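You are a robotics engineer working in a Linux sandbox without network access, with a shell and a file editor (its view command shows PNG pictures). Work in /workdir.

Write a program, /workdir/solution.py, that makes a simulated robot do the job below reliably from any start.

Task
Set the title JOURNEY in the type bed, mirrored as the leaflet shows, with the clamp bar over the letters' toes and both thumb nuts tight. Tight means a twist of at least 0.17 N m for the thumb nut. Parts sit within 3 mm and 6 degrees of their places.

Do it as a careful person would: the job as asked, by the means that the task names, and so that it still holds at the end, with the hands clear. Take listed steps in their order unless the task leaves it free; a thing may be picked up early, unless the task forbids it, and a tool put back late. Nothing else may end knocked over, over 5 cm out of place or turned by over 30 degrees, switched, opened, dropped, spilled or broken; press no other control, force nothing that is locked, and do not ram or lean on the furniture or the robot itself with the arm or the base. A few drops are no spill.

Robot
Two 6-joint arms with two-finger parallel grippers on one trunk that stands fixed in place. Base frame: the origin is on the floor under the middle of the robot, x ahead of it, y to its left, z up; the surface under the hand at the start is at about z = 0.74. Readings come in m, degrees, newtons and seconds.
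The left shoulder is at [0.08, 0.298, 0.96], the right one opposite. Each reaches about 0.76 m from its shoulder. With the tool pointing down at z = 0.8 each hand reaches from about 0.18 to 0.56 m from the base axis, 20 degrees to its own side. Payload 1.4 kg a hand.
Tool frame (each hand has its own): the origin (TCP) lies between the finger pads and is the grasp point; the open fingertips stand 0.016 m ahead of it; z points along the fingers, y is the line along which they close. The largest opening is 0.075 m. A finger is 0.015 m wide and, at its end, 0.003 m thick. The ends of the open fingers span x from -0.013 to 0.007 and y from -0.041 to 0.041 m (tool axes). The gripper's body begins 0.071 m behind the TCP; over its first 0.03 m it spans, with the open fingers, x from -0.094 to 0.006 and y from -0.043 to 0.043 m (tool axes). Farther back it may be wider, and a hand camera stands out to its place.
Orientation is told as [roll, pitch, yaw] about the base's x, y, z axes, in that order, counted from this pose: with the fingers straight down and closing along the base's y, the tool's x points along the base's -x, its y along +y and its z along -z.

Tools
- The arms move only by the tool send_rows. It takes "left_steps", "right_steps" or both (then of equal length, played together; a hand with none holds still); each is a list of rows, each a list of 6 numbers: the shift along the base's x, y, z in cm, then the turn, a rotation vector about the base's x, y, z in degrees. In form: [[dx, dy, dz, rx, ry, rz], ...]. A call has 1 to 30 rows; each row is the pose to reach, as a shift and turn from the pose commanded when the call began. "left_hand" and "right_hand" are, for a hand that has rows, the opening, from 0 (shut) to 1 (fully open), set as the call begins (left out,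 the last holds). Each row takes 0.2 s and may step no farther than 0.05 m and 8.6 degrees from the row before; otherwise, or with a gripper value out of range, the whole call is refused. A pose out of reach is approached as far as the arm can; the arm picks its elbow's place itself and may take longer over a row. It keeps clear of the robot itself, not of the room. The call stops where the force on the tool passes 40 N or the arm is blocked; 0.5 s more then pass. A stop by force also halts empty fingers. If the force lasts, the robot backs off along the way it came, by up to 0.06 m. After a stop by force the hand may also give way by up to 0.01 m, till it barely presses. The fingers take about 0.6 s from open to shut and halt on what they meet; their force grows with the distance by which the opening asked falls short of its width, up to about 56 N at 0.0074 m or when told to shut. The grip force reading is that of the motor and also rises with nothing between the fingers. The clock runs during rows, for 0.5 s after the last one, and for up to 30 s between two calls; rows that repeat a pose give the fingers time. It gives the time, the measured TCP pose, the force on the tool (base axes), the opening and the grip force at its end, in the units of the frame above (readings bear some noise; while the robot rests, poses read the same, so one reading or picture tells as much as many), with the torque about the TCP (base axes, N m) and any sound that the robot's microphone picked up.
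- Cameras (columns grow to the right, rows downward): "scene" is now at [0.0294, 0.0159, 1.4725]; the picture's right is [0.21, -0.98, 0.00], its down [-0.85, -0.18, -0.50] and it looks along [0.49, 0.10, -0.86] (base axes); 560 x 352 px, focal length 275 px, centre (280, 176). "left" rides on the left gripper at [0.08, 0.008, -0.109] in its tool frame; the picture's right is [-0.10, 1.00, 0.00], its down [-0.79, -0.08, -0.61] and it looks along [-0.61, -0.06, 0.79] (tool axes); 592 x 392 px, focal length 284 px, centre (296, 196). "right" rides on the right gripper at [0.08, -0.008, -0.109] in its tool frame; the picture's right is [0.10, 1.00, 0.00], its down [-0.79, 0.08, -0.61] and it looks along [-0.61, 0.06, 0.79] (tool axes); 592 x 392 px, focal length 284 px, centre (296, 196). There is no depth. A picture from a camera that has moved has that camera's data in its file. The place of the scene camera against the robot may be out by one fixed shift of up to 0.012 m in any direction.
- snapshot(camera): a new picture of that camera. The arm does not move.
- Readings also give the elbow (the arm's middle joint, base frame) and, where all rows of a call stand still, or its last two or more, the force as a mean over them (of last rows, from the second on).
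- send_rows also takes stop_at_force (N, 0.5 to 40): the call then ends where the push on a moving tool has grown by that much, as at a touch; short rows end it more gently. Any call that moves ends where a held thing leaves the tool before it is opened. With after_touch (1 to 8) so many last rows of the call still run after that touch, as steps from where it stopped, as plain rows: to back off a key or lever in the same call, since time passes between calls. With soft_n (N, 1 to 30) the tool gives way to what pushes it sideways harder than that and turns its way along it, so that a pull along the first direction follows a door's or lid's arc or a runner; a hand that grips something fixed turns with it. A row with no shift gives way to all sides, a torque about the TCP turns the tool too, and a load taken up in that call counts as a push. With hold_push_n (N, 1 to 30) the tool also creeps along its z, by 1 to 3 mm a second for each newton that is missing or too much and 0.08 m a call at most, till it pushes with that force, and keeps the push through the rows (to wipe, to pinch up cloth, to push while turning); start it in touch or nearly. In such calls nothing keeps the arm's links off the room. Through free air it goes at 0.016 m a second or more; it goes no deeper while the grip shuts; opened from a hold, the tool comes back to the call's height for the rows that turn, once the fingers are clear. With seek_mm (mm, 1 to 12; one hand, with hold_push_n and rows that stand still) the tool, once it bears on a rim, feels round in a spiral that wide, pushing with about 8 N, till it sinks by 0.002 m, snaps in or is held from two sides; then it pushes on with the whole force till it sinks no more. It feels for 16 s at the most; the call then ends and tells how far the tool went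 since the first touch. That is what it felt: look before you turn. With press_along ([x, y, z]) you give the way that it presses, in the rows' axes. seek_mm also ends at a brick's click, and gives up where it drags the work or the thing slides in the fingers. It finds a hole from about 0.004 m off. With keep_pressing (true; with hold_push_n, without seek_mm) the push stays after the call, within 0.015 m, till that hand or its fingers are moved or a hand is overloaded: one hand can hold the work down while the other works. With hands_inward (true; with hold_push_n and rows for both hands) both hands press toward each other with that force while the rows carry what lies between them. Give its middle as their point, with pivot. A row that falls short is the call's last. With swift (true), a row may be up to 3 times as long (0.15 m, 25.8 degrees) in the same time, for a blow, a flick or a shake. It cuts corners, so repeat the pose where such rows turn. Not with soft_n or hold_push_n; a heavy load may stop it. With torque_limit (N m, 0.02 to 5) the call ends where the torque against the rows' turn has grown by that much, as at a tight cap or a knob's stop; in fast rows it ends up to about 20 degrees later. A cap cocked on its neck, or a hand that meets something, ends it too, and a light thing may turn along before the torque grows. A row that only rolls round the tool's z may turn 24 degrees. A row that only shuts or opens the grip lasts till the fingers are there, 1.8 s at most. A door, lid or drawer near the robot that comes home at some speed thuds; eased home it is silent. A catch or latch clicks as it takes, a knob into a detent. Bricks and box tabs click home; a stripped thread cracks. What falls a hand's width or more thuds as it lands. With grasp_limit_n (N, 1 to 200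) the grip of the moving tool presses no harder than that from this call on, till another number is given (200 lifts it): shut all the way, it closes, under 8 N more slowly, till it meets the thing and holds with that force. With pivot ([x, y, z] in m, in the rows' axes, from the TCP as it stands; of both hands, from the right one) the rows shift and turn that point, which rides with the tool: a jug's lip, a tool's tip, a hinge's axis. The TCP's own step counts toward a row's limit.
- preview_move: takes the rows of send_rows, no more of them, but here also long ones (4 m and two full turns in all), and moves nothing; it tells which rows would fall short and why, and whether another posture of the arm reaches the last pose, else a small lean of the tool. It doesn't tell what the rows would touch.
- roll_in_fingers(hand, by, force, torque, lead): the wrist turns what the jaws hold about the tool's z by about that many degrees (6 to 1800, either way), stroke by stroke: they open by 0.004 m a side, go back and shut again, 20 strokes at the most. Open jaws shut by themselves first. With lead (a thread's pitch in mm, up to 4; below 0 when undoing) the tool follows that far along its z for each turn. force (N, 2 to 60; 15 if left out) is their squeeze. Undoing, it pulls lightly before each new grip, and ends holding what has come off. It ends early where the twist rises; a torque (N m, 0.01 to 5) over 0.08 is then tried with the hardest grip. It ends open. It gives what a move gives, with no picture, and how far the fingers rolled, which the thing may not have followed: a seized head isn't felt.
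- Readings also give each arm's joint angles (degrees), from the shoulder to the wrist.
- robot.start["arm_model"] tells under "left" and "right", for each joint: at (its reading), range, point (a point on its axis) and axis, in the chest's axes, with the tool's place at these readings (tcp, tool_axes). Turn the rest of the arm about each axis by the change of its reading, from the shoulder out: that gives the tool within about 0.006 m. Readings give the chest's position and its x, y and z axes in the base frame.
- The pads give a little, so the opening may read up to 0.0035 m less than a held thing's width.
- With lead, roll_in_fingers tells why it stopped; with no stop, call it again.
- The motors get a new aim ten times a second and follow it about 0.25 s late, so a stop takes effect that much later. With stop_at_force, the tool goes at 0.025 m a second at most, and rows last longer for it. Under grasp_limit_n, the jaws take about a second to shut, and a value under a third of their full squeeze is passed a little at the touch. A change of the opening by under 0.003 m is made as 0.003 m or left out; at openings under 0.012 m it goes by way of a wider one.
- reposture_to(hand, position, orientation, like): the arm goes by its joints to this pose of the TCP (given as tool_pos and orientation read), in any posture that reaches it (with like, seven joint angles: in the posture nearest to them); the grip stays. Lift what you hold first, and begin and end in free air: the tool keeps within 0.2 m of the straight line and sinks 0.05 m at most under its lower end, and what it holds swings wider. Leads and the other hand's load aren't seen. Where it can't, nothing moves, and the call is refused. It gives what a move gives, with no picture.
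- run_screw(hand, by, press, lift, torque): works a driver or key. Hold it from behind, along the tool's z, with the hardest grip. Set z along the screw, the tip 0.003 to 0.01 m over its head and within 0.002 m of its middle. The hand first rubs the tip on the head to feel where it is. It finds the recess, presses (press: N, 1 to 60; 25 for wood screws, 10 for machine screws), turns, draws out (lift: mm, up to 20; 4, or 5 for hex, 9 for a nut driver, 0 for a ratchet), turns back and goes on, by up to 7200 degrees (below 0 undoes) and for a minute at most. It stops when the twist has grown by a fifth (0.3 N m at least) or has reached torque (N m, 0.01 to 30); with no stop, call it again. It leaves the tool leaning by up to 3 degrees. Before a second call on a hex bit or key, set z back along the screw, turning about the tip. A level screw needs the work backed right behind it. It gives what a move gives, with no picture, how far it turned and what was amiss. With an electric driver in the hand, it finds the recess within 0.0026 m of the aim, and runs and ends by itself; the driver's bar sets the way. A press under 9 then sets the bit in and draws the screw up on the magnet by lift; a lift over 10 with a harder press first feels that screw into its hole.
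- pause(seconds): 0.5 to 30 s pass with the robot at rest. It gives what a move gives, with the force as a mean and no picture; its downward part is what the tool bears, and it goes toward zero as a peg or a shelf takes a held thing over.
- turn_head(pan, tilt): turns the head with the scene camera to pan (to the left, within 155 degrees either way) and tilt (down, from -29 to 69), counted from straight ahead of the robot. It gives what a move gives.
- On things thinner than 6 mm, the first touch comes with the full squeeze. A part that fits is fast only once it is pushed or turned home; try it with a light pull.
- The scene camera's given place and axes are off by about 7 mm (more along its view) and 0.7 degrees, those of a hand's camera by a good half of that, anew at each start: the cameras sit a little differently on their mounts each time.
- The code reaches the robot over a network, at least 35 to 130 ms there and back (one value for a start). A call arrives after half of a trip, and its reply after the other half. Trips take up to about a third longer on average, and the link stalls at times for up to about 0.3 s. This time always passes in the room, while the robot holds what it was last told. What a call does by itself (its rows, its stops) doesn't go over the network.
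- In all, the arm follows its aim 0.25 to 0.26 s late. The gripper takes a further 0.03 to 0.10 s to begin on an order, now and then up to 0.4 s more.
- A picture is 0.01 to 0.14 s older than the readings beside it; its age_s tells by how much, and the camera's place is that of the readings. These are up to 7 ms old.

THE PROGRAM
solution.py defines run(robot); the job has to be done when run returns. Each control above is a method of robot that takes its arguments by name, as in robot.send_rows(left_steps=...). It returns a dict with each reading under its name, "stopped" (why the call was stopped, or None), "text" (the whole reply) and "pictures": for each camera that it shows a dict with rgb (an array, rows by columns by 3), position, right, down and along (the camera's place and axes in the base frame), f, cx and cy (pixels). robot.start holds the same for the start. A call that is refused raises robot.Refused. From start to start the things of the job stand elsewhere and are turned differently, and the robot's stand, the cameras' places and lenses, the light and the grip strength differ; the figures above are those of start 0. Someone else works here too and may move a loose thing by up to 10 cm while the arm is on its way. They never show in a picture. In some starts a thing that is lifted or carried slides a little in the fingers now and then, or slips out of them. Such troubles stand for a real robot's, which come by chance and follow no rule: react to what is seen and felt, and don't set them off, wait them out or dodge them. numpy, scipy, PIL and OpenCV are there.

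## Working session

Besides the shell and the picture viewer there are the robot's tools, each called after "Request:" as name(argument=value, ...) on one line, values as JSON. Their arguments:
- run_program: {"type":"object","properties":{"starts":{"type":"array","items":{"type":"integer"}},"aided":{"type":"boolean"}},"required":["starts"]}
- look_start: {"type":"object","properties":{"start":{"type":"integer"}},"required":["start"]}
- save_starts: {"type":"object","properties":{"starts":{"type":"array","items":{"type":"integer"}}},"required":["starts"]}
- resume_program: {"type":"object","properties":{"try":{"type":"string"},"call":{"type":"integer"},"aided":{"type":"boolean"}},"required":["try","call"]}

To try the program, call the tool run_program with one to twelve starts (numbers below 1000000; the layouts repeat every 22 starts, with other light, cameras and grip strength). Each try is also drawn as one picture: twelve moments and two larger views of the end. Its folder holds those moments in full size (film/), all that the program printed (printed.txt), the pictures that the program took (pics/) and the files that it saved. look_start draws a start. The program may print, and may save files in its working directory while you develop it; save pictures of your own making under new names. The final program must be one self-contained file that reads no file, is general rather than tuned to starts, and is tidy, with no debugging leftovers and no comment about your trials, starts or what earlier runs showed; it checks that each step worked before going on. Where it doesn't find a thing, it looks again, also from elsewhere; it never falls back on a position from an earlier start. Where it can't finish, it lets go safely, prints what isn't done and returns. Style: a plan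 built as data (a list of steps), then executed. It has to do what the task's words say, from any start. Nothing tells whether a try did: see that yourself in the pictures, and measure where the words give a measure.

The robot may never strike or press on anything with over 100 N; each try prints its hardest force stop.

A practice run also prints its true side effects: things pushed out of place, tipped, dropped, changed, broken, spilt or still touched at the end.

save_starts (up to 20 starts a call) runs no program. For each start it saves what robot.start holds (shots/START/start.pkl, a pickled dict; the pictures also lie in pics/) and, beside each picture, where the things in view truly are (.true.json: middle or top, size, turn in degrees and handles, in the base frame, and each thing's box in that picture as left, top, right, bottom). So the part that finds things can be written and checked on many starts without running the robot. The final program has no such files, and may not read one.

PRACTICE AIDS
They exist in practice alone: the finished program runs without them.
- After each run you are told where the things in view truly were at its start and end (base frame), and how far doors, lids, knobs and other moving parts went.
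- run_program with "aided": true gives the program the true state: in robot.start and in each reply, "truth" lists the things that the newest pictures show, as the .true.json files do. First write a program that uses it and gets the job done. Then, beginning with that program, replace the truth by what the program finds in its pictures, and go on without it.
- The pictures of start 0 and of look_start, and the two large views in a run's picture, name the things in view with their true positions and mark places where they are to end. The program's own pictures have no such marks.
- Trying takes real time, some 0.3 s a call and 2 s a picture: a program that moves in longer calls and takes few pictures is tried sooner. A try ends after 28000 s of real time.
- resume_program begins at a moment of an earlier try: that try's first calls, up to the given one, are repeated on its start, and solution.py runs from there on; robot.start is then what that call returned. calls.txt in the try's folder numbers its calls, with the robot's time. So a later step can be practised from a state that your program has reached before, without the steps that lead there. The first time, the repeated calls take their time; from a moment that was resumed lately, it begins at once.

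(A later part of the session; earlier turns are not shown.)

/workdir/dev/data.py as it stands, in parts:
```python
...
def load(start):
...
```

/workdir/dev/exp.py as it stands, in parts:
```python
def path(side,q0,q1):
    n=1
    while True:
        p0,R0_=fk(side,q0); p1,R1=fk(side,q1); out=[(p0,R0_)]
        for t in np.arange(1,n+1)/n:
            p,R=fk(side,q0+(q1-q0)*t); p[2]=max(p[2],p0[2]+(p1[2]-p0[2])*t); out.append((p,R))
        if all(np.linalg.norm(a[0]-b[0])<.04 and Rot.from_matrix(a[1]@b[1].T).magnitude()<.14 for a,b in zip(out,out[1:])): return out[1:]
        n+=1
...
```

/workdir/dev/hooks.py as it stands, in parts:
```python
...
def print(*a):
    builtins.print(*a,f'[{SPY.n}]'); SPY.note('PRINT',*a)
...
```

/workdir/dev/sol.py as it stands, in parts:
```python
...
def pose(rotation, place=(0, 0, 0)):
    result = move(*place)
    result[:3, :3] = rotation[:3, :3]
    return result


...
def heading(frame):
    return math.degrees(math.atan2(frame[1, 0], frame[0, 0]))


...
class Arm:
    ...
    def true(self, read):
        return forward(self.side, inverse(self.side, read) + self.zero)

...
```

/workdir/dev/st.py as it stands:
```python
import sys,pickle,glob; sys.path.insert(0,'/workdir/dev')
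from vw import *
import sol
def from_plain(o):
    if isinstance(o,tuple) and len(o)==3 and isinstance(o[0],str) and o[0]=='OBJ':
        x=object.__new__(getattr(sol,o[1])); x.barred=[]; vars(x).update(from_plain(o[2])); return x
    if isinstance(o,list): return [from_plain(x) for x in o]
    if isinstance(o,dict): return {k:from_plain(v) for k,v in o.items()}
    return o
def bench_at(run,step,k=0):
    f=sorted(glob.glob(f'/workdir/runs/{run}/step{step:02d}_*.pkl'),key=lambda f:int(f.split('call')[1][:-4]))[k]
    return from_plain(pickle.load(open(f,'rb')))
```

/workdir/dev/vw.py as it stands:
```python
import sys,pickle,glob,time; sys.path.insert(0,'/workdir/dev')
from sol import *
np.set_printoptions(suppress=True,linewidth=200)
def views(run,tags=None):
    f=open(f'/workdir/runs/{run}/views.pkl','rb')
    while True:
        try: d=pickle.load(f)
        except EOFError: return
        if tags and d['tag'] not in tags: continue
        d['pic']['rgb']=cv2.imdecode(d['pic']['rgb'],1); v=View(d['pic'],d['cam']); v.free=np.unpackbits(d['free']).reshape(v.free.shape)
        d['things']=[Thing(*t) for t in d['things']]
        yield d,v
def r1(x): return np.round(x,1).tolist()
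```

```bash
cd /workdir && cat src/k_steps.py; cat dev/hooks.py
```

```text
# ---------------------------------------------------------------- the steps of the job

def get_bearings(bench):
    """Finds the bed and the boards, and learns each arm's errors by looking at the bed from many sides."""
    for arm in bench.arms.values():
        arm.place_camera(bench.robot.start["pictures"][arm.side])
    picture = bench.scene_picture()
    bench.overview = Overview(picture, move())
    if not bench.overview.things or bench.overview.things[0].name != "bed":
        raise Trouble("the type bed is not to be seen")
    bench.bed, sightings = bench.overview.things[0], []
    rough = bench.bed.pose
    for side in SIDES:
        arm, been, seen = bench.use(side), [], 0
        while seen < 6:
            if len(been) - seen > 3:
                raise Trouble(f"the {side} camera doesn't find the type bed")
            tools = np.concatenate([bench.viewpoints(arm, [bench.bed.middle], distance) for distance in (220, 260)])
            joints = inverse(side, tools) * (1, 1, 1, 1, 1, 0.4)
            best = (np.min([length(joints - other) for other in been], 0) if been else
                    np.abs(tools[:, :3, 1] @ rough[:3, 0]) - tools[:, 2, 2]).argmax()
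            been.append(joints[best])
            arm.travel(tools[best], gap=FULL_GAP)
            view = arm.view()
            fit = sight_bed(view, arm.tool, bench.bed.pose, 24 if seen else 60, (0,) if sightings else (0, 180))
            if fit.score > BED_SEEN:
                rough = rough @ rz(180 * (fit.pose[:3, 0] @ rough[:3, 0] < 0))
                seen += 1
                sightings.append(Sighting(arm, view, fit))
                arm.place_camera(view.picture)
                bench.bed.pose, misfits = reconcile(list(bench.arms.values()), sightings, rough)
    if np.sort(misfits)[-3] > 6:
        raise Trouble("the sightings of the type bed don't agree")
    bench.bed_home, bench.scene_error = bench.bed.pose, bench.bed.pose @ inv(rough)
    bench.overview = Overview(picture, bench.scene_error)
    bench.boards = [thing for thing in bench.overview.things if thing.name in BOARDS]


def take_stock(bench):
    """Looks at everything that lies on either side of the bed."""
    spots = bench.overview.spots
    for side in ("right", "left"):
        bench.survey(bench.use(side), spots[SIDES[side] * (spots[:, 1] - bench.bed.middle[1]) > 0])


def slot(name):
    """A letter's place in the bed's frame, in the row that runs from right to left."""
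    before = sum(WIDTHS[other] for other in TITLE[:TITLE.index(name)])
    return move(sum(map(WIDTHS.get, TITLE)) / 2 - before - WIDTHS[name] / 2, REAR - 1 - HALF_DEPTH, FLOOR)


NUTS = {"first nut": 1, "second nut": -1}
PLACES = {**{name: slot(name) for name in TITLE}, "bar": move(0, STUD_Y, LEDGE_TOP + 0.3),
          **{key: move(end * STUD_X, STUD_Y, LEDGE_TOP + 0.3 + BAR_THICKNESS) for key, end in NUTS.items()}}


def working_strain(bench, beds):
    """What it costs the arms to reach the row, the bar's knob and the studs with the bed at these poses."""
    def best(side, tools):
        arm, tools = bench.arms[side], beds[:, None] @ np.array(tools)
        return np.minimum((arm.strain(tools) + squeeze(arm.ahead_of_body(tools), 15)).min(1), 50)

    total = sum(best("left", [slot(name) @ move(z=14) @ rz(turn) @ DOWN @ ry(-nod) @ move(z=-TIP)
                              for turn in (0, 180) for nod in (0, 10, 20, 30)]) for name in "JRY") / 2
    for x, turn in itertools.product((-STUD_X, STUD_X), (0, 60, 120)):
        total += best("right", [move(x, STUD_Y, 46) @ rz(turn + half) @ DOWN for half in (0, 180)]) / 3
    return total


def sweeping_cost(bench, shifts):
    """What it costs to slide the bed by these shifts, for the things that it would meet."""
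    rim = at(bench.bed.pose, bench.bed.shape.points[bench.bed.shape.points[:, 2] == FEET][::2] + (0, 0, 6))
    swept = rim + (shifts[:, None] * np.linspace(0, 1, 13)[:, None])[:, :, None]
    costs = np.zeros(len(shifts))
    for thing in bench.boards + bench.loose:
        clear = thing.distance(swept).min(-1)
        costs += np.maximum(0, np.minimum(clear[:, 0], 10) - clear.min(1)) * (0.2 if thing.name in LETTERS else 0.6)
    return costs


def slide_bed(bench, shift, handle, grips):
    """Slides the bed over the table by one of these grips on a handle, given in the bed's frame."""
    def costs(arm):
        tools = bench.bed.pose @ handle @ grips.tool
        leads = move(*shift + 45 * unit(shift)) @ tools
        return (bench.strain(arm, tools, grips.width + OPENING) + grips.cost + arm.strain(move(*shift) @ tools)
                + np.minimum(squeeze(arm.ahead_of_body(leads), 15), 4)
                + length(np.cross(unit(shift), tools[:, :3, 3] - bench.bed.middle)[:, 2:]) / 25)

    side = min(SIDES, key=lambda side: costs(bench.arms[side]).min())
    arm = bench.use(side)
    if np.isinf(costs(arm).min()):
        raise Trouble("neither hand can get a grip on the type bed")
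    grip = grips.pick(costs(arm).argmin())
    arm.travel(bench.bed.pose @ handle @ grip.tool @ move(z=-STANDOFF), gap=grip.width + OPENING)
    if not bench.see_bed(arm.view(), arm):
        bench.find_bed(arm)
        raise Trouble("the type bed isn't where it was")
    tool = bench.bed.pose @ handle @ grip.tool
    arm.reach(tool @ move(z=-22), 1.5)
    arm.reach(tool)
    arm.shut(grip.width, 200)
    bench.bed.pose = level(move(*arm.drag(shift)) @ bench.bed.pose, TABLE)
    arm.let_go()
    bench.find_bed(arm)


def bring_bed_near(bench):
    """Draws the bed to where both arms can work on it."""
    shifts = disc(240, 15)
    for _ in range(7):
        strains = working_strain(bench, np.array([move(*shift) @ bench.bed.pose for shift in shifts]))
        here = strains[length(shifts).argmin()]
        fair = strains <= here
        costs = strains[fair] + sweeping_cost(bench, shifts[fair]) + length(shifts[fair]) / 100
        if here < costs.min() + 1:
            return
        slide_bed(bench, shifts[fair][costs.argmin()], move(), grips_on("bed"))


def room_for(bench, name):
    """Between which x a letter's middle can lie, given the fences and the letters already set."""
    def edges(names, side):
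        return [bench.parts[other].pose[0, 3] + side * WIDTHS[other] / 2 for other in names if other in bench.parts]

    before, after = TITLE.split(name)
    return (max([-POCKET_END] + edges(after, 1)) + WIDTHS[name] / 2,
            min([POCKET_END] + edges(before, -1)) - WIDTHS[name] / 2)


def see_part(bench, view, key):
    """The pose in the bed's frame that a part shows near where it was thought to be, and how sure that is."""
    part = bench.parts[key]
    others = [thing for other, thing in zip(bench.parts, bench.mounted) if other != key]
    trust = belief(3, (3, 3, 1.5)) if key in WIDTHS else belief(3, (0.7, 0.7, 4))
    shifts = disc(4, 1) if key in WIDTHS else disc(1, 1, range(-8, 5))
    fit = view.behind(others + [bench.bed]).search(part.shape, [bench.bed.pose @ part.pose], shifts, trust, 1,
                                                   (2, 2, 1.5, 1, 1))[0]
    return inv(bench.bed.pose) @ fit.pose, fit.score


def sits(bench, view, key):
    """Whether a part shows in its place, or for a nut on its way down there; if so, its pose is brought up to date."""
    seen, score = see_part(bench, view, key)
    if key in WIDTHS:
        miss = apart(seen @ move(z=FACE), PLACES[key] @ move(z=FACE))
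        fine = length(miss[:3]) < 7 and (np.abs(miss[3:]) < (4, 2.8, 4)).all()
        seated = level(seen @ move(z=FACE), FLOOR)
    else:
        miss = apart(seen, PLACES[key])
        fine = tilt(seen) < 5 and length(miss[3:5]) < 3 and miss[5] < (3 if key == "bar" else 9.5)
        seated = move(z=miss[5]) @ PLACES[key]
    if fine and score > 0.62:
        bench.parts[key].pose = seated
    return fine and score > 0.62


def inspect(bench, arm, keys, from_here=True):
    """Makes sure that these parts sit in their places; those that no picture shows so count as loose again."""
    def views():
        if from_here and bench.see_bed(view := arm.view(), arm):
            yield view
        yield from bench.views_of_bed(arm, np.mean([PLACES[key][:3, 3] for key in keys], 0), 190)

    doubts = 0
    for view in itertools.islice(views(), 3):
        keys = [key for key in keys if not sits(bench, view, key)]
        doubts += 1
        if not keys:
            return
    if not doubts:
        raise Trouble("the type bed is not to be seen")
    for key in keys:
        bench.dismount(key)
    raise Trouble(f"not in place: {', '.join(keys)}")


def leave(bench, arm, key, frame):
    """Lets go of the held part, which is to be at this pose in the bed's frame, and checks that it is."""
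    bench.parts[key] = Thing(arm.load.name, frame)
    arm.ease(2)
    arm.let_go()
    inspect(bench, arm, [key])


def check_bed(bench):
    """Looks over what has been set, and clears the bed of anything that is out of place."""
    def strays():
        return [thing for thing in bench.loose if bench.on_bed(thing.middle) and thing.score > 0.65]

    if bench.parts:
        inspect(bench, bench.use("right"), list(bench.parts), from_here=False)
    if any(key in bench.parts for key in NUTS) and not all(key in bench.parts for key in (*TITLE, "bar")):
        raise Trouble("a nut is on while a part under it is out of place")
    if "bar" in bench.parts and not all(name in bench.parts for name in TITLE):
        bench.dismount("bar")
    if spots := [place for place in [thing.middle for thing in bench.loose] + bench.lost if bench.on_bed(place)]:
        bench.survey(bench.use("right"), np.array(spots) * (1, 1, 0) + (0, 0, TABLE + 25), thorough=True)
    for _ in range(8):
        if not strays():
            return
        clear_away(bench, max(strays(), key=lambda thing: thing.middle[2]))
    raise Trouble("the bed couldn't be cleared")


def set_letter(bench, name, toward):
    """Lowers a letter onto the ledge beside its place and snugs it in, toward one end of the row or neither."""
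    arm, goal = fetch(bench, name, [PLACES[name]])
    low, high = room_for(bench, name)
    toward *= high - low > 7
    entry = move({1: high - 3.5, 0: (low + high) / 2, -1: low + 3.5}[toward] - goal[0, 3], -3, BODY) @ goal
    feel_in(bench, arm, entry, np.outer(np.arange(-3, 3.1, 1.5), (1, 0, 0)),
            lambda: held_at(bench, arm)[2, 3] < entry[2, 3] - 5)
    work(bench, arm, [(0, 0, FLOOR + 3 - held_at(bench, arm)[2, 3])])
    for _ in range(3):
        arm.ease(0.5)
        work(bench, arm, [(12 * toward, 0, 0), (7 * toward, 13, 0), (6 * toward, 9, -11)])
        if held_at(bench, arm)[2, 3] < FLOOR + 7 and caught(bench, arm):
            work(bench, arm, [(8 * toward, 6, -4)])
            return leave(bench, arm, name, move(held_at(bench, arm)[0, 3] - goal[0, 3], 0.5) @ goal)
    raise Trouble(f"the {name} doesn't go down into the bed")


def over_studs(frame):
    return move(z=STUD_TOP - frame[2, 3]) @ frame


def lay_bar(bench):
    """Feels with the bar's holes for the studs and rocks it down onto the toes."""
    def goes_down():
        before, height = np.inf, held_at(bench, arm)[2, 3]
        while LEDGE_TOP + 2 < height < before - 1:
            arm.ease(3)
            work(bench, arm, [(0, 10, 0), (0, -10, 0), (0, 0, -7)])
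            before, height = height, held_at(bench, arm)[2, 3]
        return height < LEDGE_TOP + 5

    arm, goal = fetch(bench, "bar", [over_studs(PLACES["bar"]) @ rz(turn) for turn in (0, 180)])
    feel_in(bench, arm, goal, disc(2.2, 1.5), goes_down)
    leave(bench, arm, "bar", PLACES["bar"])


def put_nut(bench, key):
    """Sets a nut, hub down, on the plain tip of its stud."""
    arm, goal = fetch(bench, "nut", [over_studs(PLACES[key]) @ rz(turn) for turn in range(0, 360, 15)])
    feel_in(bench, arm, goal, disc(2.8, 1.4), lambda: caught(bench, arm))
    leave(bench, arm, key, move(z=5) @ PLACES[key])


def sweep_round(bench, arm, key):
    """The longest clockwise sweep of the hand round a nut, as poses in the bed's frame."""
    tools = np.array([PLACES[key] @ move(z=9 + TIP) @ rz(-turn) @ DOWN for turn in np.arange(0, 720, 7.5)])
    runs, _ = ndimage.label((arm.slack(bench.bed.pose @ tools) > 4) & (arm.ahead_of_body(bench.bed.pose @ tools) > 3))
    if np.bincount(runs, minlength=2)[1:].max() < 8:
        raise Trouble(f"the hand has no room to turn the {key}")
    return tools[runs == 1 + np.bincount(runs)[1:].argmax()]


def twist_home(arm, tool):
    """Turns a nut in small steps with the hardest grip; tells whether it holds against more than the twist asked."""
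    arm.follow([tool @ rz(-5)])
    arm.reach(tool @ rz(-5))
    friction = max(0, np.mean([arm.twist(2.5) for _ in range(2)]))
    arm.shut(2 * NUT_RADIUS, 200)
    torques = [arm.twist(2.5) - friction]
    while len(torques) < 14 and min(torques[-2:]) < 1.9 * TIGHT:
        torques.append(arm.twist(2.5) - friction)
    arm.ease()
    arm.loosen()
    return np.sort(torques)[-3:].mean() > 1.4 * TIGHT


def tighten(bench, key):
    """Spins a nut down stroke by stroke till it stops the hand, then twists it tight."""
    arm = bench.use("right")
    sweep = sweep_round(bench, arm, key)
    arm.travel(bench.bed.pose @ sweep[0] @ move(z=-STANDOFF), gap=2 * NUT_RADIUS + OPENING)
    inspect(bench, arm, [key])
    tools = bench.bed.pose @ sweep
    arm.travel(tools[0] @ move(z=-20))
    arm.reach(tools[0])
    for _ in range(480 // len(tools)):
        arm.shut(2 * NUT_RADIUS)
        free = arm.follow(move(z=-2) @ tools, torque_limit=0.12)
        arm.loosen()
        if not free:
            middle = len(tools) // 2 - 2
            if twist_home(arm, tools[middle]):
                break
            arm.follow(tools[middle::-1])
        else:
            arm.follow(tools[::-1])
    else:
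        raise Trouble(f"the {key} doesn't come tight")
    arm.back_off()
    inspect(bench, arm, [key])
    if bench.parts[key].pose[2, 3] > PLACES[key][2, 3] + 3:
        raise Trouble(f"the {key} is stuck before it is down on the bar")


def clear_hands(bench):
    bench.use(None)


class Step(typing.NamedTuple):
    aim: str
    action: typing.Callable
    details: tuple = ()
    part: str = None        # what the step adds to the bed; it is due again if that is later found out of place


PLAN = [
    Step("find the type bed", get_bearings),
    Step("find the parts", take_stock),
    Step("draw the bed within reach", bring_bed_near),
    Step("have the bed in order", check_bed),
    *(Step(f"set the {name}", set_letter, (name, toward), name)
      for name, toward in zip("JOURYEN", (1, 1, 1, 1, -1, -1, 0))),
    Step("check the row", check_bed),
    Step("lay the clamp bar", lay_bar, (), "bar"),
    Step("check the row under the bar", check_bed),
    *(step for key in NUTS for step in (Step(f"put on the {key}", put_nut, (key,), key),
                                        Step(f"tighten the {key}", tighten, (key,), key))),
    Step("check the whole", check_bed),
    Step("take the hands away", clear_hands),
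]
ATTEMPTS = 7


def run(robot):
    bench, finished, failures = Bench(robot), set(), collections.Counter()
    while due := [step for step in PLAN if step not in finished]:
        step = due[0]
        if failures[step] == ATTEMPTS:
            print("Not done:", "; ".join(step.aim for step in due))
            return
        try:
            step.action(bench, *step.details)
            finished.add(step)
        except (Trouble, robot.Refused) as trouble:
            print(f"Trying to {step.aim}: {trouble}.")
            failures[step] += 1
            recover(bench)
            finished = {step for step in finished if step.action != check_bed}
        finished = {step for step in finished if step.part in (None, *bench.parts)}
    print("Done.")

import sys,pickle,time,traceback,os,builtins
np.set_printoptions(suppress=True,linewidth=200)
RESUME=None; STEPS=None
class Spy:
    def __init__(s,robot,n=0): s._r=robot; s.start=robot.start; s.Refused=robot.Refused; s.n=n; s.f=open('trace.txt','w'); s.truth=None
    def note(s,*a): builtins.print('   #',*a,file=s.f,flush=True)
    def __getattr__(s,name):
        fn=getattr(s._r,name)
        def call(**kw):
            short=' '.join(f'{len(v)}r{np.round(v[-1],2).tolist()}' if k.endswith('steps') else f'{k}={round(v,3) if isinstance(v,float) else v}' for k,v in kw.items())
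            try: r=fn(**kw)
            except Exception as e:
                builtins.print('EXC',name,short,e,file=s.f,flush=True); raise
            s.n+=1
            if name=='snapshot': s.truth=r.get('truth')
            side=kw.get('hand') or ('left' if 'left_steps' in kw else 'right')
            head=' | '.join(l for l in r.get('text','').split('\n') if l and not l.startswith(('left_','right_','time_s','chest','head pan','left joints','right joints')))[:420] if name!='snapshot' else ''
            builtins.print(s.n,name,short,*[r.get(side+k) for k in ('_tool_pos','_contact_force','_finger_gap') if side+k in r and name!='snapshot'],head,file=s.f,flush=True)
            return r
        return call
def print(*a):
    builtins.print(*a,f'[{SPY.n}]'); SPY.note('PRINT',*a)
def r1(x): return np.round(x,1).tolist()
def overlay(view,things,tag):
    s=2; im=cv2.resize((255*(np.asarray(view.picture['rgb'])/255.)**.8).astype(np.uint8),None,fx=s,fy=s,interpolation=cv2.INTER_CUBIC)
    for t in things:
        P,_=view.behind([o for o in things if o is not t]).edges_of(t.shape,t.pose)
        for u in view.pixels(P): cv2.circle(im,tuple(np.clip(np.round((u+.5)*s-.5),-9,2000).astype(int).tolist()),0,(0,255,0),-1)
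        u=np.clip(view.pixels(t.middle),-999,999)
        if t.score: cv2.putText(im,t.name.replace('letter ','').replace(' wide','')+' %.2f'%t.score,(int(u[0]*s)-20,int(u[1]*s-20*s)),0,0.5,(255,0,255),1)
    pickle.dump(dict(n=SPY.n,tag=tag,pic={**view.picture,'rgb':cv2.imencode('.png',np.asarray(view.picture['rgb']))[1]},cam=view.camera,free=np.packbits(view.free),things=[(t.name,t.pose,t.score) for t in things],truth=SPY.truth),open('views.pkl','ab'))
    cv2.putText(im,f'{SPY.n} {tag}',(5,25),0,.8,(255,255,0),2); cv2.imwrite(f'dbg_{SPY.n:04d}.jpg',im[...,::-1])
def true_near(p,kind=''):
    T=[t for t in SPY.truth or [] if kind in t['name']]
    if not T: return None
    return min(T,key=lambda t:length(np.array(t['centre'])*1000-p))
def wrap(owner,name,after):
    f=getattr(owner,name) if not isinstance(owner,dict) else owner[name]
    def g(*a,**k):
        r=f(*a,**k); after(r,*a,**k); return r
    if isinstance(owner,dict): owner[name]=g
    else: setattr(owner,name,g)
_search=View.search
def search(self,*a,**k):
    r=_search(self,*a,**k); View.last=r[0]; return r
View.search=search
def scene(b,arm): return b.flat+b.mounted+b.loose+([Thing(arm.load.name,arm.tool@arm.load.pose)] if arm.load else [])
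def a_look(view,b,arm,focus=None,thorough=False):
    overlay(view,scene(b,arm),'look'); SPY.note('look',' '.join(f"{t.name.replace('letter ','').replace(' wide','')}:{t.score:.2f}@{t.middle.round().astype(int).tolist()}/{tilt(t.pose):.0f}" for t in b.loose if view.has(t.middle,5) or (focus and same_place(t,focus))))
wrap(Bench,'look',a_look)
def a_bed(ok,b,view,arm,*a):
    overlay(view,scene(b,arm),'bed'); t=true_near(b.bed.middle,'bed')
    SPY.note('bed',ok,round(View.last.score,2),r1(b.bed.pose[:3,3]),round(heading(b.bed.pose),2),round(tilt(b.bed.pose),2),(t['centre'],t['yaw']) if t else '',
      ('load in bed',r1(apart(inv(b.bed.pose)@arm.tool@arm.load.pose,move()))) if arm.load else '')
wrap(Bench,'see_bed',a_bed)
_see_load=Bench.see_load
def see_load(b,view,arm):
    old=arm.load.pose
    try: _see_load(b,view,arm)
    finally:
        overlay(view,scene(b,arm),'load'); m=at(arm.tool@arm.load.pose,arm.load.shape.middle); t=true_near(m)
        c=move(*arm.load.shape.middle)
        SPY.note('load',arm.load.name,round(View.last.score,2),'change',r1(apart(arm.load.pose@c,old@c)),'gap',round(arm.gap,1),'z',round(m[2],1),t['centre'] if t else '')
Bench.see_load=see_load
wrap(globals(),'plan_grip',lambda r,b,arm,t,c: SPY.note('plan',t.name,'NONE') if r is None else SPY.note('plan',t.name,r1(t.middle),'w',r[1].width,'tilt',round(180-tilt(r[0]@r[1].tool)),'grip',r1(r[1].tool[:3,3]),r1(r[1].tool[:3,2]),'drop',None if r[2] is None else r1(r[2][:3,3])))
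wrap(globals(),'see_part',lambda r,b,view,key: (overlay(view,b.flat+[Thing(b.parts[key].name,b.bed.pose@r[0],r[1])],'part'),SPY.note('part',key,r1(apart(r[0]@move(z=FACE*(key in WIDTHS)),PLACES[key]@move(z=FACE*(key in WIDTHS)))),round(r[1],2))))
wrap(Arm,'reach',lambda r,arm,goal,*a,**k: SPY.note('reach miss',r1(apart(arm.tool,goal)),'lag',r1(apart(arm.aim,arm.read))))
wrap(globals(),'work',lambda r,b,arm,*a: SPY.note('held',r1(apart(held_at(b,arm),rz(180*round(heading(held_at(b,arm))/180)))),'lag',r1(apart(arm.aim,arm.read))))
def save(b,i):
    keep=b.robot; b.robot=None
    for a in b.arms.values(): a.robot=None; a.reply={k:v for k,v in a.reply.items() if k!='pictures'}
    pickle.dump(to_plain(b),open(f'step{i:02d}_call{SPY.n}.pkl','wb'))
    b.robot=keep
    for a in b.arms.values(): a.robot=keep
def to_plain(o):
    if isinstance(o,(Bench,Arm,Thing,Overview)): return ('OBJ',type(o).__name__,{k:to_plain(v) for k,v in vars(o).items() if k!='view'})
    if isinstance(o,list): return [to_plain(x) for x in o]
    if isinstance(o,dict): return {k:to_plain(v) for k,v in o.items()}
    return o
def from_plain(o):
    if isinstance(o,tuple) and len(o)==3 and isinstance(o[0],str) and o[0]=='OBJ':
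        x=object.__new__(globals()[o[1]]); vars(x).update(dict(barred=[]) if o[1]=="Arm" else {}); vars(x).update(from_plain(o[2])); return x
    if isinstance(o,list): return [from_plain(x) for x in o]
    if isinstance(o,dict): return {k:from_plain(v) for k,v in o.items()}
    return o
wrap(globals(),'caught',lambda r,*a: SPY.note('caught',r))
_run=run; _Bench=Bench
wrap(Arm,'twist',lambda r,arm,a: SPY.note('twist',round(r,2),'lag',r1(apart(arm.aim,arm.read)[:3]),'gap',round(arm.gap,1)))
RECHECK=False
class Traced:
    def __init__(s,orig,fn): s.orig,s.fn=orig,fn
    def __call__(s,*a): return s.fn(*a)
    def __eq__(s,o): return o is s.orig or o is s
    def __hash__(s): return id(s)
def run(robot):
    global SPY,PLAN,Bench
    first=0
    if RESUME:
        first,n=int(os.path.basename(RESUME)[4:6]),int(RESUME.split('call')[1][:-4]); SPY=Spy(robot,n)
        b=from_plain(pickle.load(open(RESUME,'rb'))); b.robot=SPY
        for a in b.arms.values(): a.robot=SPY
    else: SPY=Spy(robot); b=Bench(SPY)
    def traced(i,step):
        def action(bench,*a):
            global Bench,BENCH
            BENCH=b; Bench=_Bench; save(b,i); SPY.note('STEP',i,step.aim); step.action(bench,*a)
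        return step._replace(action=Traced(step.action,action))
    PLAN=[traced(i,s) for i,s in enumerate(PLAN) if (i>=first or s.action is check_bed and i==3 and RECHECK) and (STEPS is None or i in STEPS)]
    Bench=lambda r:b
    t0=time.time()
    try: _run(SPY)
    except Exception: print(traceback.format_exc()[-900:])
    Bench=_Bench; save(b,99)
    builtins.print('end; wall',round(time.time()-t0),'cpu',round(time.process_time()))
wrap(Arm,'dab',lambda r,arm,*a: SPY.note('dab',r1(held_at(BENCH,arm)[:3,3])))
wrap(globals(),'reconcile',lambda r,arms,s,rough: SPY.note('calib',round(View.last.score,2),'q',r1(s[-1].joints),'aim',r1(inverse(s[-1].arm.side,s[-1].arm.aim)),'misfit',r1(r[1]),'zero',r1(s[-1].arm.zero),'torque',s[-1].arm.reply[s[-1].arm.side+'_torque']))
```

```bash
cd /workdir && cat src/c_vision.py; cat dev/tr.sh dev/sum.sh build.sh; cat /tmp/t4.py; ls runs | tail -20
```

```text
# ---------------------------------------------------------------- fitting models to a picture

def sample(image, pixels, how=cv2.INTER_LINEAR):
    pixels = np.asarray(pixels, np.float32)
    if pixels.size == 0:
        return np.zeros(pixels.shape[:-1] + image.shape[2:], image.dtype)
    values = cv2.remap(image, pixels.reshape(len(pixels), -1, 2), None, how)
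    return values.reshape(pixels.shape[:-1] + image.shape[2:])


class View:
    """A picture, the pose of its camera, and a mask of the pixels that nothing known covers."""

    def __init__(self, picture, camera):
        self.picture, self.camera, self.eye = picture, camera, camera[:3, 3]
        self.f, self.centre = picture["f"], np.array([picture["cx"], picture["cy"]]) - 0.5
        self.colour = cv2.GaussianBlur(np.asarray(picture["rgb"], np.float32) + 25, (0, 0), 0.7)
        self.free = np.pad(np.ones(np.subtract(self.colour.shape[:2], 4), np.uint8), 2)
        self.screens = []

    def pixels(self, points):
        local = (points - self.eye) @ self.camera[:3, :3]
        return local[..., :2] / np.maximum(local[..., 2:], 1) * self.f + self.centre

    def on_plane(self, pixel, height):
        ray = self.camera[:3, :3] @ np.r_[(pixel - self.centre) / self.f, 1]
        return self.eye + ray * (height - self.eye[2]) / min(ray[2], -1e-3)

    def shows(self, points):
        return sample(self.free, self.pixels(points), cv2.INTER_NEAREST) > 0

    def has(self, place, radius):
        """Whether all round a place is in view, near enough and from steeply enough above."""
        ring = place + radius * np.array([(1, 0, 0), (-1, 0, 0), (0, 1, 0), (0, -1, 0)])
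        return self.shows(ring).all() and unit(self.eye - place)[2] > 0.55 and length(self.eye - place) < 340

    def cover(self, points, rim=2):
        hull = cv2.convexHull(np.clip(np.round(self.pixels(points)), -3000, 3000).astype(np.int32))
        cv2.fillConvexPoly(self.free, hull, 0)
        cv2.polylines(self.free, [hull], True, 0, 2 * rim)

    def without(self, things):
        """The same view with these things masked out."""
        other = View(self.picture, self.camera)
        other.free = self.free.copy()
        for thing in things:
            for part in np.split(thing.shape.corners, [8]) if thing.name == "bar" else [thing.shape.corners]:
                other.cover(at(thing.pose, part))
        return other

    def behind(self, things):
        """The same view, in which models lose the edges that these things hide."""
        other = copy.copy(self)
        other.screens, other.edge_maps = things, self.edge_maps
        return other

    def warmth(self):
        """About 0 on the table and on ink, 0.5 on wood, 1 on brass."""
        return np.log(self.colour[..., 0] / self.colour[..., 2])

    def edge_maps(self):
        """For eight directions, how near each pixel lies to an edge that runs across that direction."""
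        dx, dy = (cv2.Sobel(np.log(self.colour), -1, *order, scale=1 / 8) for order in ((1, 0), (0, 1)))
        xx, xy, yy = (dx * dx).sum(2), (dx * dy).sum(2), (dy * dy).sum(2)
        strength = (xx + yy) / (xx + yy + 0.06 ** 2) * cv2.erode(self.free, np.ones((3, 3)))
        maps = []
        for turn in np.arange(8) * np.pi / 8:
            c, s = math.cos(turn), math.sin(turn)
            share = (xx * c * c + 2 * xy * c * s + yy * s * s) / (xx + yy + 1e-9)
            near = cv2.blur(cv2.dilate((strength * share ** 6).astype(np.float32), np.ones((3, 3))), (5, 5))
            maps.append(np.where(self.free, near, 0.2))
        return np.array(maps)

    def edges_of(self, shape, frame):
        points, tangents = shape.seen_from(at(inv(frame), self.eye))
        points, tangents = at(frame, points), tangents @ frame[:3, :3].T
        shown = ~np.any([thing.hides(points, self.eye) for thing in self.screens], 0)
        return (points[shown], tangents[shown]) if self.screens and shown.any() else (points, tangents)

    def probe(self, points, tangents, reach):
        """For model edge points: their normals in the picture, the way to the best edge there, and its weight."""
        pixels = self.pixels(points)
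        along = unit(self.pixels(points + 0.1 * tangents) - pixels)
        normals = np.c_[-along[:, 1], along[:, 0]]
        steps = np.arange(-math.ceil(2.2 * reach) - 1, math.ceil(2.2 * reach) + 1.01, 0.5)
        rungs = pixels[:, None] + steps[None, :, None] * normals[:, None]
        profile = sum(sample(self.colour, rungs + k * along[:, None]) for k in (-1.3, 0, 1.3)) / 3
        slope = length(profile[:, 2:] - profile[:, :-2]) * sample(self.free, rungs[:, 1:-1], cv2.INTER_NEAREST)
        before, here, after = slope[:, :-2], slope[:, 1:-1], slope[:, 2:]
        peak = (here > before) & (here >= after) & (before > 0) & (after > 0)
        offsets = steps[2:-2] + peak * 0.25 * (before - after) / np.minimum(before - 2 * here + after, -1e-6)
        contrast = (here / np.maximum(profile[:, 2:-2].mean(2), 1)) ** 2
        weights = peak * contrast / (contrast + 0.06 ** 2) * np.exp(-0.5 * (offsets / reach) ** 2)
        best = np.arange(len(points)), weights.argmax(1)
        return normals, offsets[best], weights[best]

    def fit(self, shape, frame, trust, reaches=(3, 2, 2, 1.5, 1, 1), expected=None):
        """Pulls a model onto the picture's edges; trust tells how firmly it is held near the expected pose."""
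        expected = frame if expected is None else expected
        for reach in reaches:
            points, tangents = self.edges_of(shape, frame)
            shown = self.shows(points)
            if shown.sum() < 12:
                return Fit(frame, 0.0, 0.0, 0.0, trust)
            points = points[shown]
            normals, offsets, weights = self.probe(points, tangents[shown], reach)
            local = (points - self.eye) @ self.camera[:3, :3]
            pull = np.c_[normals, -(normals * local[:, :2]).sum(1) / local[:, 2]] * self.f / local[:, 2:]
            pull = pull @ self.camera[:3, :3].T
            jacobian = np.c_[np.radians(np.cross(points - frame[:3, 3], pull)), pull]
            drift, misfit = trust @ apart(frame, expected), 0
            for _ in range(3):
                weighted = jacobian.T * (weights / (0.7 * reach) ** 2 / (1 + (misfit / (0.5 * reach)) ** 2))
                change = np.linalg.solve(weighted @ jacobian + trust, weighted @ offsets - drift)
                misfit = offsets - jacobian @ change
            frame = nudge(frame, change)
        hits = self.pixels(points) + offsets[:, None] * normals
        shares = 5 / np.exp(-spatial.distance.cdist(hits, hits, "sqeuclidean") / 8).sum(1)
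        return Fit(frame, np.average(weights, weights=shares), (weights - 0.4) @ shares, shown.mean(),
                   weighted @ jacobian)

    def scan(self, shape, frame, shifts, most=120):
        """The shift that lays a model best on the picture's edges: the shifted pose and a rough score."""
        points, tangents = self.edges_of(shape, frame)
        along = self.pixels(points + 0.1 * tangents) - self.pixels(points)
        bins = np.round(np.arctan2(along[:, 1], along[:, 0]) / np.pi * 8 + 4).astype(int) % 8
        rarity = np.bincount(bins, minlength=8)[bins] ** -0.5
        chosen = np.searchsorted(np.cumsum(rarity) / rarity.sum(), (np.arange(most) + 0.5) / most)
        axes = self.camera[:3, :3]
        x, y, z = (((points[chosen] - self.eye) @ axes).T[:, None].astype(np.float32)
                   + (shifts @ axes).T[..., None].astype(np.float32))
        scale = np.float32(self.f) / np.maximum(z, 1)
        height, width = self.free.shape
        columns = np.clip(x * scale + np.float32(self.centre[0] + 0.5), 0, width - 1).astype(np.int32)
        rows = np.clip(y * scale + np.float32(self.centre[1] + 0.5), 0, height - 1).astype(np.int32)
        scores = self.edge_maps.take((bins[chosen] * height + rows) * width + columns).mean(1)
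        return move(*shifts[scores.argmax()]) @ frame, scores.max()

    def search(self, shape, frames, shifts, trust, keep, reaches=(4, 3, 2, 2, 1.5, 1, 1)):
        """Scans every guess and fits the most promising ones; the best fit comes first."""
        rough = sorted((self.scan(shape, frame, shifts) for frame in frames), key=lambda pair: -pair[1])
        return ranked(self.fit(shape, frame, trust, reaches) for frame, _ in rough[:keep])

    def ink_match(self, mark, frame):
        """How well the pattern of dark and pale agrees with a glyph or a hole, from -1 to 1."""
        points = at(frame, mark.grid)
        shown = self.shows(points)
        if shown.mean() < 0.6:
            return 0.0
        colour = sample(self.colour, self.pixels(points[shown]))
        return float(np.nan_to_num(np.corrcoef(mark.ink[shown], colour[:, 2] - 1.5 * colour[:, 0])[0, 1]))


class Fit(typing.NamedTuple):
    pose: np.ndarray
    score: float            # how well the model's edges lie on the picture's, from 0 to 1
    evidence: float         # pixels of edge explained, less those expected in vain; tells rival fits apart
    shown: float
    information: np.ndarray


def ranked(fits):
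    return sorted(fits, key=lambda fit: -fit.evidence)

#!/bin/bash
# tr.sh run from to [grep -v pattern]
awk -v a=$2 -v b=$3 '/^[0-9]+ /{n=$1} n>=a && n<=b' /workdir/runs/$1/trace.txt | grep -v "${4:-snapshot}" | sed -E 's/\(\[0\.[0-9., -]+\], -?[0-9.]+\)//; s/send_rows //; s/; the commanded pose is now the measured one//' | cut -c1-${W:-190}
#!/bin/bash
for r in /workdir/runs/$1_*; do echo "== $(basename $r): dabs $(grep -c '# dab' $r/trace.txt) caughtF $(grep -c 'caught False' $r/trace.txt) plans $(grep -c '# plan' $r/trace.txt)"; done
#!/bin/bash
# build.sh [debug tail]
cd /workdir; cat src/*.py > dev/sol.py; cp dev/sol.py solution.py; for f in "$@"; do cat $f >> solution.py; done
import sys,json,glob; sys.path.insert(0,'/workdir/dev')
from st import *
run=sys.argv[1]; b=bench_at(run,99); bed=move(*map(float,sys.argv[2:4]),740)@rz(float(sys.argv[4]))
qs=[json.loads(l.split(' q ')[1].split(' aim')[0]) for l in open(f'runs/{run}/trace.txt') if '# calib' in l]
fs=[f for f in sorted(glob.glob(f'runs/{run}/pics/*.json')) if '/000_' not in f and 'scene' not in f][:len(qs)]
for f,q in zip(fs,qs):
    side='left' if 'left' in f else 'right'; a=b.arms[side]
    pic=json.load(open(f)); pic['rgb']=cv2.imread(f[:-4]+'png')[...,::-1]
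    tool=forward(side,np.array(q)+a.zero); v=View(pic,tool@a.mount)
    for sign, heights in itertools.product((-1, 1), ((TIP, -12), (-12, -57))): v.cover(at(tool, finger_corners(75, sign, heights)))
    v.cover(at(tool, list(itertools.product((-90, 7), (-62, 62), (-58, -72)))))
    fit=sight_bed(v,tool,b.bed.pose,40,(0,))
    true=bed@inv(fit.pose)@tool
    print(side,round(fit.score,2),q,'true-read',r1(inverse(side,true)-q),r1(apart(true,forward(side,np.array(q)))))
027_start72
028_start67
028_start71
028_start72
028_start73
028_start74
028_start75
029_start73
029_start74
029_start75
029_start76
029_start77
029_start78
029_start79
029_start80
029_start81
029_start82
029_start83
029_start84
030_start78
```

```bash
cd /workdir && W=330 dev/tr.sh 030_start78 0 60 | cut -c1-330; cat runs/030_start78/printed.txt
```

```text
   # STEP 0 find the type bed
1 12r[-3.66, 6.18, -0.94, -0.57, -0.49, 50.0] [0.2194, 0.5284, 0.9506] [-0.8, 0.1, -0.9] 0.0752 
2 22r[-9.77, -43.13, -1.3, -0.57, 0.73, -49.5] [0.2225, -0.5308, 0.9491] [0.6, -0.9, 0.5] 0.0752 
3 turn_head pan=0 tilt=54 [0.2225, -0.5308, 0.9491] [0.8, -0.5, 0.3] 0.0752 
5 27r[26.61, -49.72, -9.95, 0.0, 0.0, 30.0] left_hand=1.0 [0.4864, 0.0327, 0.8533] [-0.6, -0.3, 0.4] 0.0752 
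   # calib 0.8 q [27.2, 55.0, 52.9, 72.0, 89.8, 107.1] aim [27.3, 55.1, 53.2, 71.7, 90.0, 107.3] misfit [0.6] zero [0.4, -0.1, -0.0, 1.6, 1.4, -1.8] torque [0.0, 0.04, 0.01]
7 15r[-6.62, 0.42, -1.4, 12.67, -13.14, -85.85] left_hand=1.0 [0.4204, 0.0375, 0.834] [3.0, -2.8, -1.2] 0.0752 
8 15r[-2.22, 2.74, 1.57, 38.0, -17.9, -87.83] left_hand=1.0 [0.3973, 0.0648, 0.8495] [0.7, -1.1, -0.5] 0.0752 
9 10r[-2.7, -0.34, -0.15, 27.39, -14.5, -39.31] left_hand=1.0 [0.3712, 0.0613, 0.8484] [0.4, 0.8, -2.0] 0.0752 
   # calib 0.83 q [54.5, 18.2, 141.1, -15.4, 117.9, -107.9] aim [54.6, 17.7, 141.4, -15.7, 117.9, -108.2] misfit [1.2, 1.4] zero [0.5, -0.1, 0.1, 1.8, 1.0, -1.7] torque [0.01, 0.02, 0.01]
11 15r[0.23, 4.22, -0.75, -54.65, 27.85, 61.03] left_hand=1.0 [0.3721, 0.1038, 0.8427] [-1.2, 0.3, -1.7] 0.0752 
12 15r[1.08, -1.64, 0.73, -51.95, 42.81, 75.88] left_hand=1.0 [0.3843, 0.087, 0.8504] [-1.2, 0.5, 0.8] 0.0752 
13 10r[4.28, 1.53, 1.88, -25.97, 28.96, 37.5] left_hand=1.0 [0.4264, 0.1014, 0.8707] [-0.3, 0.6, 0.3] 0.0752 
   # calib 0.85 q [10.9, 20.5, 127.6, 0.3, 57.9, 96.0] aim [10.8, 20.7, 127.6, 0.2, 57.8, 96.4] misfit [1.8, 1.6, 2.3] zero [0.5, -0.2, 0.2, 1.8, 0.7, -1.5] torque [0.02, 0.0, 0.0]
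15 15r[-2.86, -2.78, -2.65, 36.89, -30.24, -65.32] left_hand=1.0 [0.3984, 0.0739, 0.8438] [-0.5, 1.0, 0.3] 0.0752 
16 15r[1.75, -2.17, -0.83, 37.23, -14.11, -91.88] left_hand=1.0 [0.4152, 0.0528, 0.8357] [-1.8, 1.2, 0.3] 0.0752 
17 8r[0.65, -3.96, 0.64, 17.5, 1.1, -37.68] left_hand=1.0 [0.4225, 0.0136, 0.8421] [-0.9, 0.4, 0.4] 0.0752 
   # calib 0.85 q [50.3, 46.0, 77.3, 55.0, 109.2, -87.5] aim [50.5, 46.3, 77.2, 55.1, 109.3, -87.4] misfit [1.7, 1.4, 2.6, 2.4] zero [0.4, -0.2, 0.3, 1.7, 0.6, -1.7] torque [-0.05, 0.02, -0.01]
19 18r[-0.82, 2.88, -0.03, -53.01, -3.52, 71.65] left_hand=1.0 [0.4134, 0.0421, 0.8392] [-0.4, 0.0, -1.3] 0.0752 
   # calib 0.75 q [38.8, 25.5, 110.1, 13.2, 91.9, -19.9] aim [38.7, 25.1, 110.3, 12.9, 91.8, -19.8] misfit [1.8, 1.3, 2.6, 2.5, 1.8] zero [0.3, -0.2, 0.3, 1.7, 0.7, -1.9] torque [0.0, 0.01, 0.03]
21 15r[-0.41, -1.1, 2.5, -27.72, 28.36, 77.29] left_hand=1.0 [0.4086, 0.0305, 0.8649] [0.2, -1.1, 0.1] 0.0752 
22 10r[3.41, 0.79, 2.46, -12.26, 14.78, 50.33] left_hand=1.0 [0.444, 0.039, 0.8909] [-2.2, 2.2, -0.7] 0.0752 
   # calib 0.79 q [28.4, 26.9, 95.4, 41.1, 88.0, 110.5] aim [28.4, 26.9, 95.6, 40.8, 87.9, 110.8] misfit [1.8, 1.2, 2.6, 2.6, 1.7, 2.2] zero [0.3, -0.3, 0.3, 1.8, 0.7, -1.9] torque [0.02, -0.04, -0.03]
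24 24r[-22.37, 49.12, 5.96, 13.39, 10.57, -31.84] [0.2212, 0.5299, 0.9488] [0.2, -0.5, -0.3] 0.0752 
25 15r[21.83, 16.76, -3.75, -5.1, -5.63, 62.54] right_hand=1.0 [0.4375, -0.3605, 0.913] [-2.4, -0.5, -0.3] 0.0752 
26 16r[-1.07, 38.02, -5.57, -1.13, -8.73, 66.99] right_hand=1.0 [0.4273, 0.0177, 0.8586] [-2.7, -3.7, -0.4] 0.0752 
   # calib 0.59 q [44.3, 45.6, 68.5, 50.8, 91.0, -35.8] aim [44.2, 45.9, 68.4, 50.8, 91.0, -35.9] misfit [1.9, 1.2, 2.8, 2.5, 1.7, 2.1, 0.6] zero [-0.9, 0.4, 1.7, 4.1, 1.5, -1.1] torque [0.0, 0.01, -0.01]
28 15r[-0.96, -0.57, -0.28, 33.13, 23.89, -74.33] right_hand=1.0 [0.4178, 0.013, 0.8512] [0.3, -0.7, -0.6] 0.0752 
29 14r[1.42, -3.29, 4.0, 33.99, 35.69, -54.54] right_hand=1.0 [0.4314, -0.0199, 0.8917] [-0.3, -0.2, -1.3] 0.0752 
   # calib 0.79 q [22.0, 23.6, 121.6, -4.8, 59.7, 105.8] aim [21.8, 23.3, 121.6, -4.9, 59.4, 106.1] misfit [2.0, 1.0, 2.9, 2.4, 1.7, 2.1, 5.8, 4.5] zero [-2.4, 1.0, -0.1, 9.0, -0.6, -2.3] torque [-0.01, -0.02, -0.01]
31 15r[-5.72, 1.49, -3.1, -40.62, -53.31, 54.99] right_hand=1.0 [0.3755, -0.0062, 0.8612] [1.0, -0.1, -0.9] 0.0752 
32 15r[-0.06, -0.28, 0.66, -56.39, -49.41, 66.07] right_hand=1.0 [0.3752, -0.0095, 0.8711] [-1.4, -2.1, 0.4] 0.0752 
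33 10r[-1.53, 3.03, 2.17, -35.28, -23.28, 31.31] right_hand=1.0 [0.3591, 0.0208, 0.8894] [0.2, 0.9, 1.2] 0.0752 
   # calib 0.78 q [63.0, 19.2, 130.4, -12.1, 120.0, -101.3] aim [63.1, 19.1, 130.3, -12.3, 120.3, -101.2] misfit [2.0, 1.0, 2.9, 2.4, 1.7, 2.1, 7.7, 2.4, 3.7] zero [-3.4, 0.9, 0.1, 9.8, -1.9, -2.9] torque [-0.03, 0.08, 0.0]
35 15r[5.27, 0.73, -2.73, 41.92, 36.28, -56.96] right_hand=1.0 [0.4113, 0.0288, 0.8658] [-1.2, -0.4, 0.0] 0.0752 
36 15r[3.99, 1.19, 1.08, 29.64, 41.08, -85.2] right_hand=1.0 [0.4508, 0.041, 0.8743] [2.5, 2.7, -0.1] 0.0752 
37 8r[3.31, -1.03, 2.73, 5.59, 19.49, -36.11] right_hand=1.0 [0.5055, 0.0419, 0.8958] [-3.2, -0.7, -1.5] 0.0752 
   # calib 0.76 q [28.0, 60.2, 39.8, 65.4, 72.1, 86.9] aim [27.9, 59.6, 38.6, 73.0, 72.0, 87.1] misfit [2.1, 1.0, 3.0, 2.4, 1.7, 2.1, 8.2, 3.5, 4.0, 12.9] zero [-3.2, 2.1, -1.2, 10.1, -1.7, -3.3] torque [0.16, -0.34, 0.0]
39 14r[-1.76, -1.64, -3.15, 10.25, -10.96, 0.23] right_hand=1.0 [0.4707, 0.016, 0.8722] [3.1, 1.4, 1.1] 0.0752 
   # calib 0.79 q [26.1, 40.8, 84.4, 31.7, 67.8, 86.2] aim [25.9, 40.4, 85.7, 31.1, 67.4, 86.0] misfit [2.1, 1.0, 3.0, 2.4, 1.7, 2.1, 7.7, 2.5, 3.9, 15.7, 18.7] zero [-3.4, 1.4, -0.7, 10.1, -2.0, -3.2] torque [0.01, 0.02, -0.01]
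41 15r[-6.98, 0.55, 1.74, -26.31, -50.72, 61.54] right_hand=1.0 [0.3976, 0.0193, 0.886] [1.5, 1.9, 0.5] 0.0752 
42 5r[-0.76, -0.35, 1.03, -7.58, -11.48, 12.41] right_hand=1.0 [0.3897, 0.0142, 0.896] [0.9, 0.9, 0.0] 0.0752 
   # calib 0.76 q [44.0, 18.2, 109.8, 11.4, 92.2, 4.1] aim [44.3, 18.1, 109.5, 11.5, 92.4, 4.0] misfit [2.2, 1.1, 3.2, 2.4, 1.7, 2.0, 8.6, 2.0, 2.6, 15.9, 18.7, 2.6] zero [-3.5, 1.5, -0.4, 9.7, -2.4, -3.0] torque [0.01, 0.05, 0.01]
   # PRINT Trying to find the type bed: the sightings of the type bed don't agree.
44 pause seconds=0.5 [0.3897, 0.0142, 0.896] [0.2, -0.1, 0.4] 0.0752 
45 1r[0.07, -0.04, -0.11, -0.06, -0.08, -0.1] [0.221, 0.5296, 0.9488] [0.0, 0.0, 1.0] 0.0752 
46 pause seconds=0.5 [0.3897, 0.0143, 0.896] [0.6, 0.1, 0.1] 0.0752 
47 1r[-0.01, -0.18, -0.21, -0.04, 0.34, -0.15] [0.3896, 0.013, 0.8953] [1.2, -0.4, 0.5] 0.0752 
   # PRINT Not done: find the type bed
Trying to find the type bed: the sightings of the type bed don't agree. [43]
Not done: find the type bed [47]
end; wall 88 cpu 7
```

```bash
cd /workdir && python3 - <<'E'
import pickle,json
s=pickle.load(open('shots/0/start.pkl','rb')) if __import__('os').path.exists('shots/0/start.pkl') else None
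print(json.dumps(s['arm_model'],indent=0)[:2500].replace('\n',' '))
E
ls shots | tr '\n' ' '
```

```text
{ "left": { "at": [ 5.03, 12.12, 0.0, 85.17, 82.64, 90.26, 5.11 ], "range": [ [ -148.0, 173.0 ], [ -88.0, 118.0 ], [ 0.0, 0.0 ], [ 2.0, 175.0 ], [ -88.0, 88.0 ], [ 2.0, 178.0 ], [ -118.0, 118.0 ] ], "point": [ [ 0.06, 0.3, -0.0409 ], [ 0.0799, 0.2982, 0.0 ], [ 0.0799, 0.2982, 0.0 ], [ 0.1351, 0.2934, 0.2581 ], [ 0.3848, 0.2714, 0.2865 ], [ 0.4242, 0.2679, 0.2126 ], [ 0.385, 0.2715, 0.1772 ] ], "axis": [ [ 0.0, 0.0, -1.0 ], [ 0.0878, 0.9961, 0.0 ], [ 0.0, 0.0, 0.0 ], [ 0.0878, 0.9961, 0.0 ], [ 0.0878, 0.9961, 0.0 ], [ 0.9961, -0.0878, 0.0012 ], [ -0.0016, -0.0044, 1.0 ] ], "slides": [ false, false, false, false, false, false, false ], "tcp": [ 0.3412, 0.2721, 0.0462 ], "tool_axes": [ [ -1.0, -0.0013, -0.0016 ], [ -0.0013, 1.0, 0.0044 ], [ 0.0016, 0.0044, -1.0 ] ] }, "right": { "at": [ 46.0, 20.85, 0.0, 84.46, 74.5, 89.64, 45.94 ], "range": [ [ -148.0, 173.0 ], [ -88.0, 118.0 ], [ 0.0, 0.0 ], [ 2.0, 175.0 ], [ -88.0, 88.0 ], [ 2.0, 178.0 ], [ -118.0, 118.0 ] ], "point": [ [ 0.06, -0.3, -0.0409 ], [ 0.0739, -0.2856, 0.0 ], [ 0.0739, -0.2856, 0.0 ], [ 0.1391, -0.218, 0.2467 ], [ 0.3143, -0.0366, 0.2399 ], [ 0.3419, -0.0081, 0.1661 ], [ 0.3144, -0.0362, 0.1306 ] ], "axis": [ [ 0.0, 0.0, 1.0 ], [ -0.7193, 0.6947, 0.0 ], [ 0.0, 0.0, 0.0 ], [ -0.7193, 0.6947, 0.0 ], [ -0.7193, 0.6947, 0.0 ], [ -0.6947, -0.7193, -0.0034 ], [ -0.0021, 0.0068, -1.0 ] ], "slides": [ false, false, false, false, false, false, false ], "tcp": [ 0.2701, -0.0354, -0.0003 ], "tool_axes": [ [ -1.0, -0.001, 0.0021 ], [ -0.001, 1.0, 0.0068 ], [ -0.0021, 0.0068, -1.0 ] ] } }
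0 1 10 11 12 13 14 15 16 17 18 19 2 20 21 22 23 3 4 5 6 7 8 9 
```

```bash
cd /workdir && ls runs/030_start78 | head -30; cat runs/030_start78/pics/*true*.json 2>/dev/null | head -5; grep -h -m1 '# bed' runs/029_start*/trace.txt | cut -c1-150; python3 - <<'E'
import json
t=json.load(open('/workdir/shots/12/'+[f for f in __import__('os').listdir('/workdir/shots/12') if 'true' in f][0])) if 0 else None
E
ls shots/12 shots/12/pics
```

```text
calls.txt
film
film.png
pics
printed.txt
solution.py
step00_call0.pkl
step99_call47.pkl
trace.txt
   # bed True 0.79 [540.2, 18.1, 740.7] 172.75 0.22 ([0.54, 0.009, 0.758], 172.0) 
   # bed True 0.66 [464.3, -3.8, 741.2] 22.44 0.12 ([0.475, -0.008, 0.758], 22.0) 
   # bed True 0.7 [480.1, -64.8, 740.6] 142.82 0.23 ([0.478, -0.069, 0.758], 142.0) 
   # bed True 0.77 [479.2, 74.0, 738.8] 168.69 0.16 ([0.484, 0.065, 0.758], 167.0) 
   # bed True 0.67 [460.7, -60.4, 738.6] 142.7 0.13 ([0.463, -0.051, 0.758], 144.0) 
   # bed True 0.81 [410.7, -37.2, 740.1] 37.5 0.07 ([0.418, -0.042, 0.758], 38.0) 
   # bed True 0.72 [420.7, -126.8, 740.4] 84.08 0.12 ([0.421, -0.123, 0.758], 85.0) 
   # bed True 0.77 [495.5, -12.2, 740.0] -169.9 0.1 ([0.496, -0.023, 0.758], -171.0) 
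   # bed True 0.67 [443.7, -48.8, 738.3] -161.86 0.08 ([0.443, -0.06, 0.758], -162.0) 
   # bed True 0.77 [454.5, 119.3, 741.2] 175.57 0.15 ([0.443, 0.127, 0.758], 176.0) 
   # bed True 0.78 [424.5, -84.4, 739.3] 85.94 0.16 ([0.409, -0.094, 0.758], 84.0) 
shots/12:
pics
start.pkl

shots/12/pics:
000_left.json
000_left.png
000_left.true.json
000_right.json
000_right.png
000_right.true.json
000_scene.json
000_scene.png
000_scene.true.json
```

```bash
cd /workdir && python3 -c "
import json
t=json.load(open('shots/12/pics/000_scene.true.json'))
for x in (t if isinstance(t,list) else t.get('things',t)):
    print(x['name'],x.get('centre'),x.get('yaw'))
"; python3 - <<'E'
import pickle
import sys; sys.path.insert(0,'/workdir/dev')
from st import *
b=bench_at('030_start78',99); print(b.bed.pose[:3,3],heading(b.bed.pose))
E
```

```text
type bed [0.461, 0.032, 0.758] 168.0
wood letter [0.374, 0.249, 0.748] -173.0
wood letter [0.423, 0.327, 0.76] 119.0
wood letter [0.509, 0.236, 0.76] 83.0
wood letter [0.561, 0.18, 0.76] -88.0
wood letter [0.237, 0.321, 0.752] -139.0
wood letter [0.567, 0.147, 0.76] 95.0
wood letter [0.615, 0.142, 0.755] 3.0
clamp bar [0.411, -0.325, 0.763] 49.0
thumb nut [0.39, -0.179, 0.751] 112.0
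clamp board [0.465, -0.282, 0.744] -90.0
spare letter [0.497, 0.3, 0.76] -87.0
spare letter [0.433, 0.18, 0.76] -96.0
letter board [0.5, 0.24, 0.744] -90.0
[442.7657908   22.35294429 740.        ] 165.51718824004524
```

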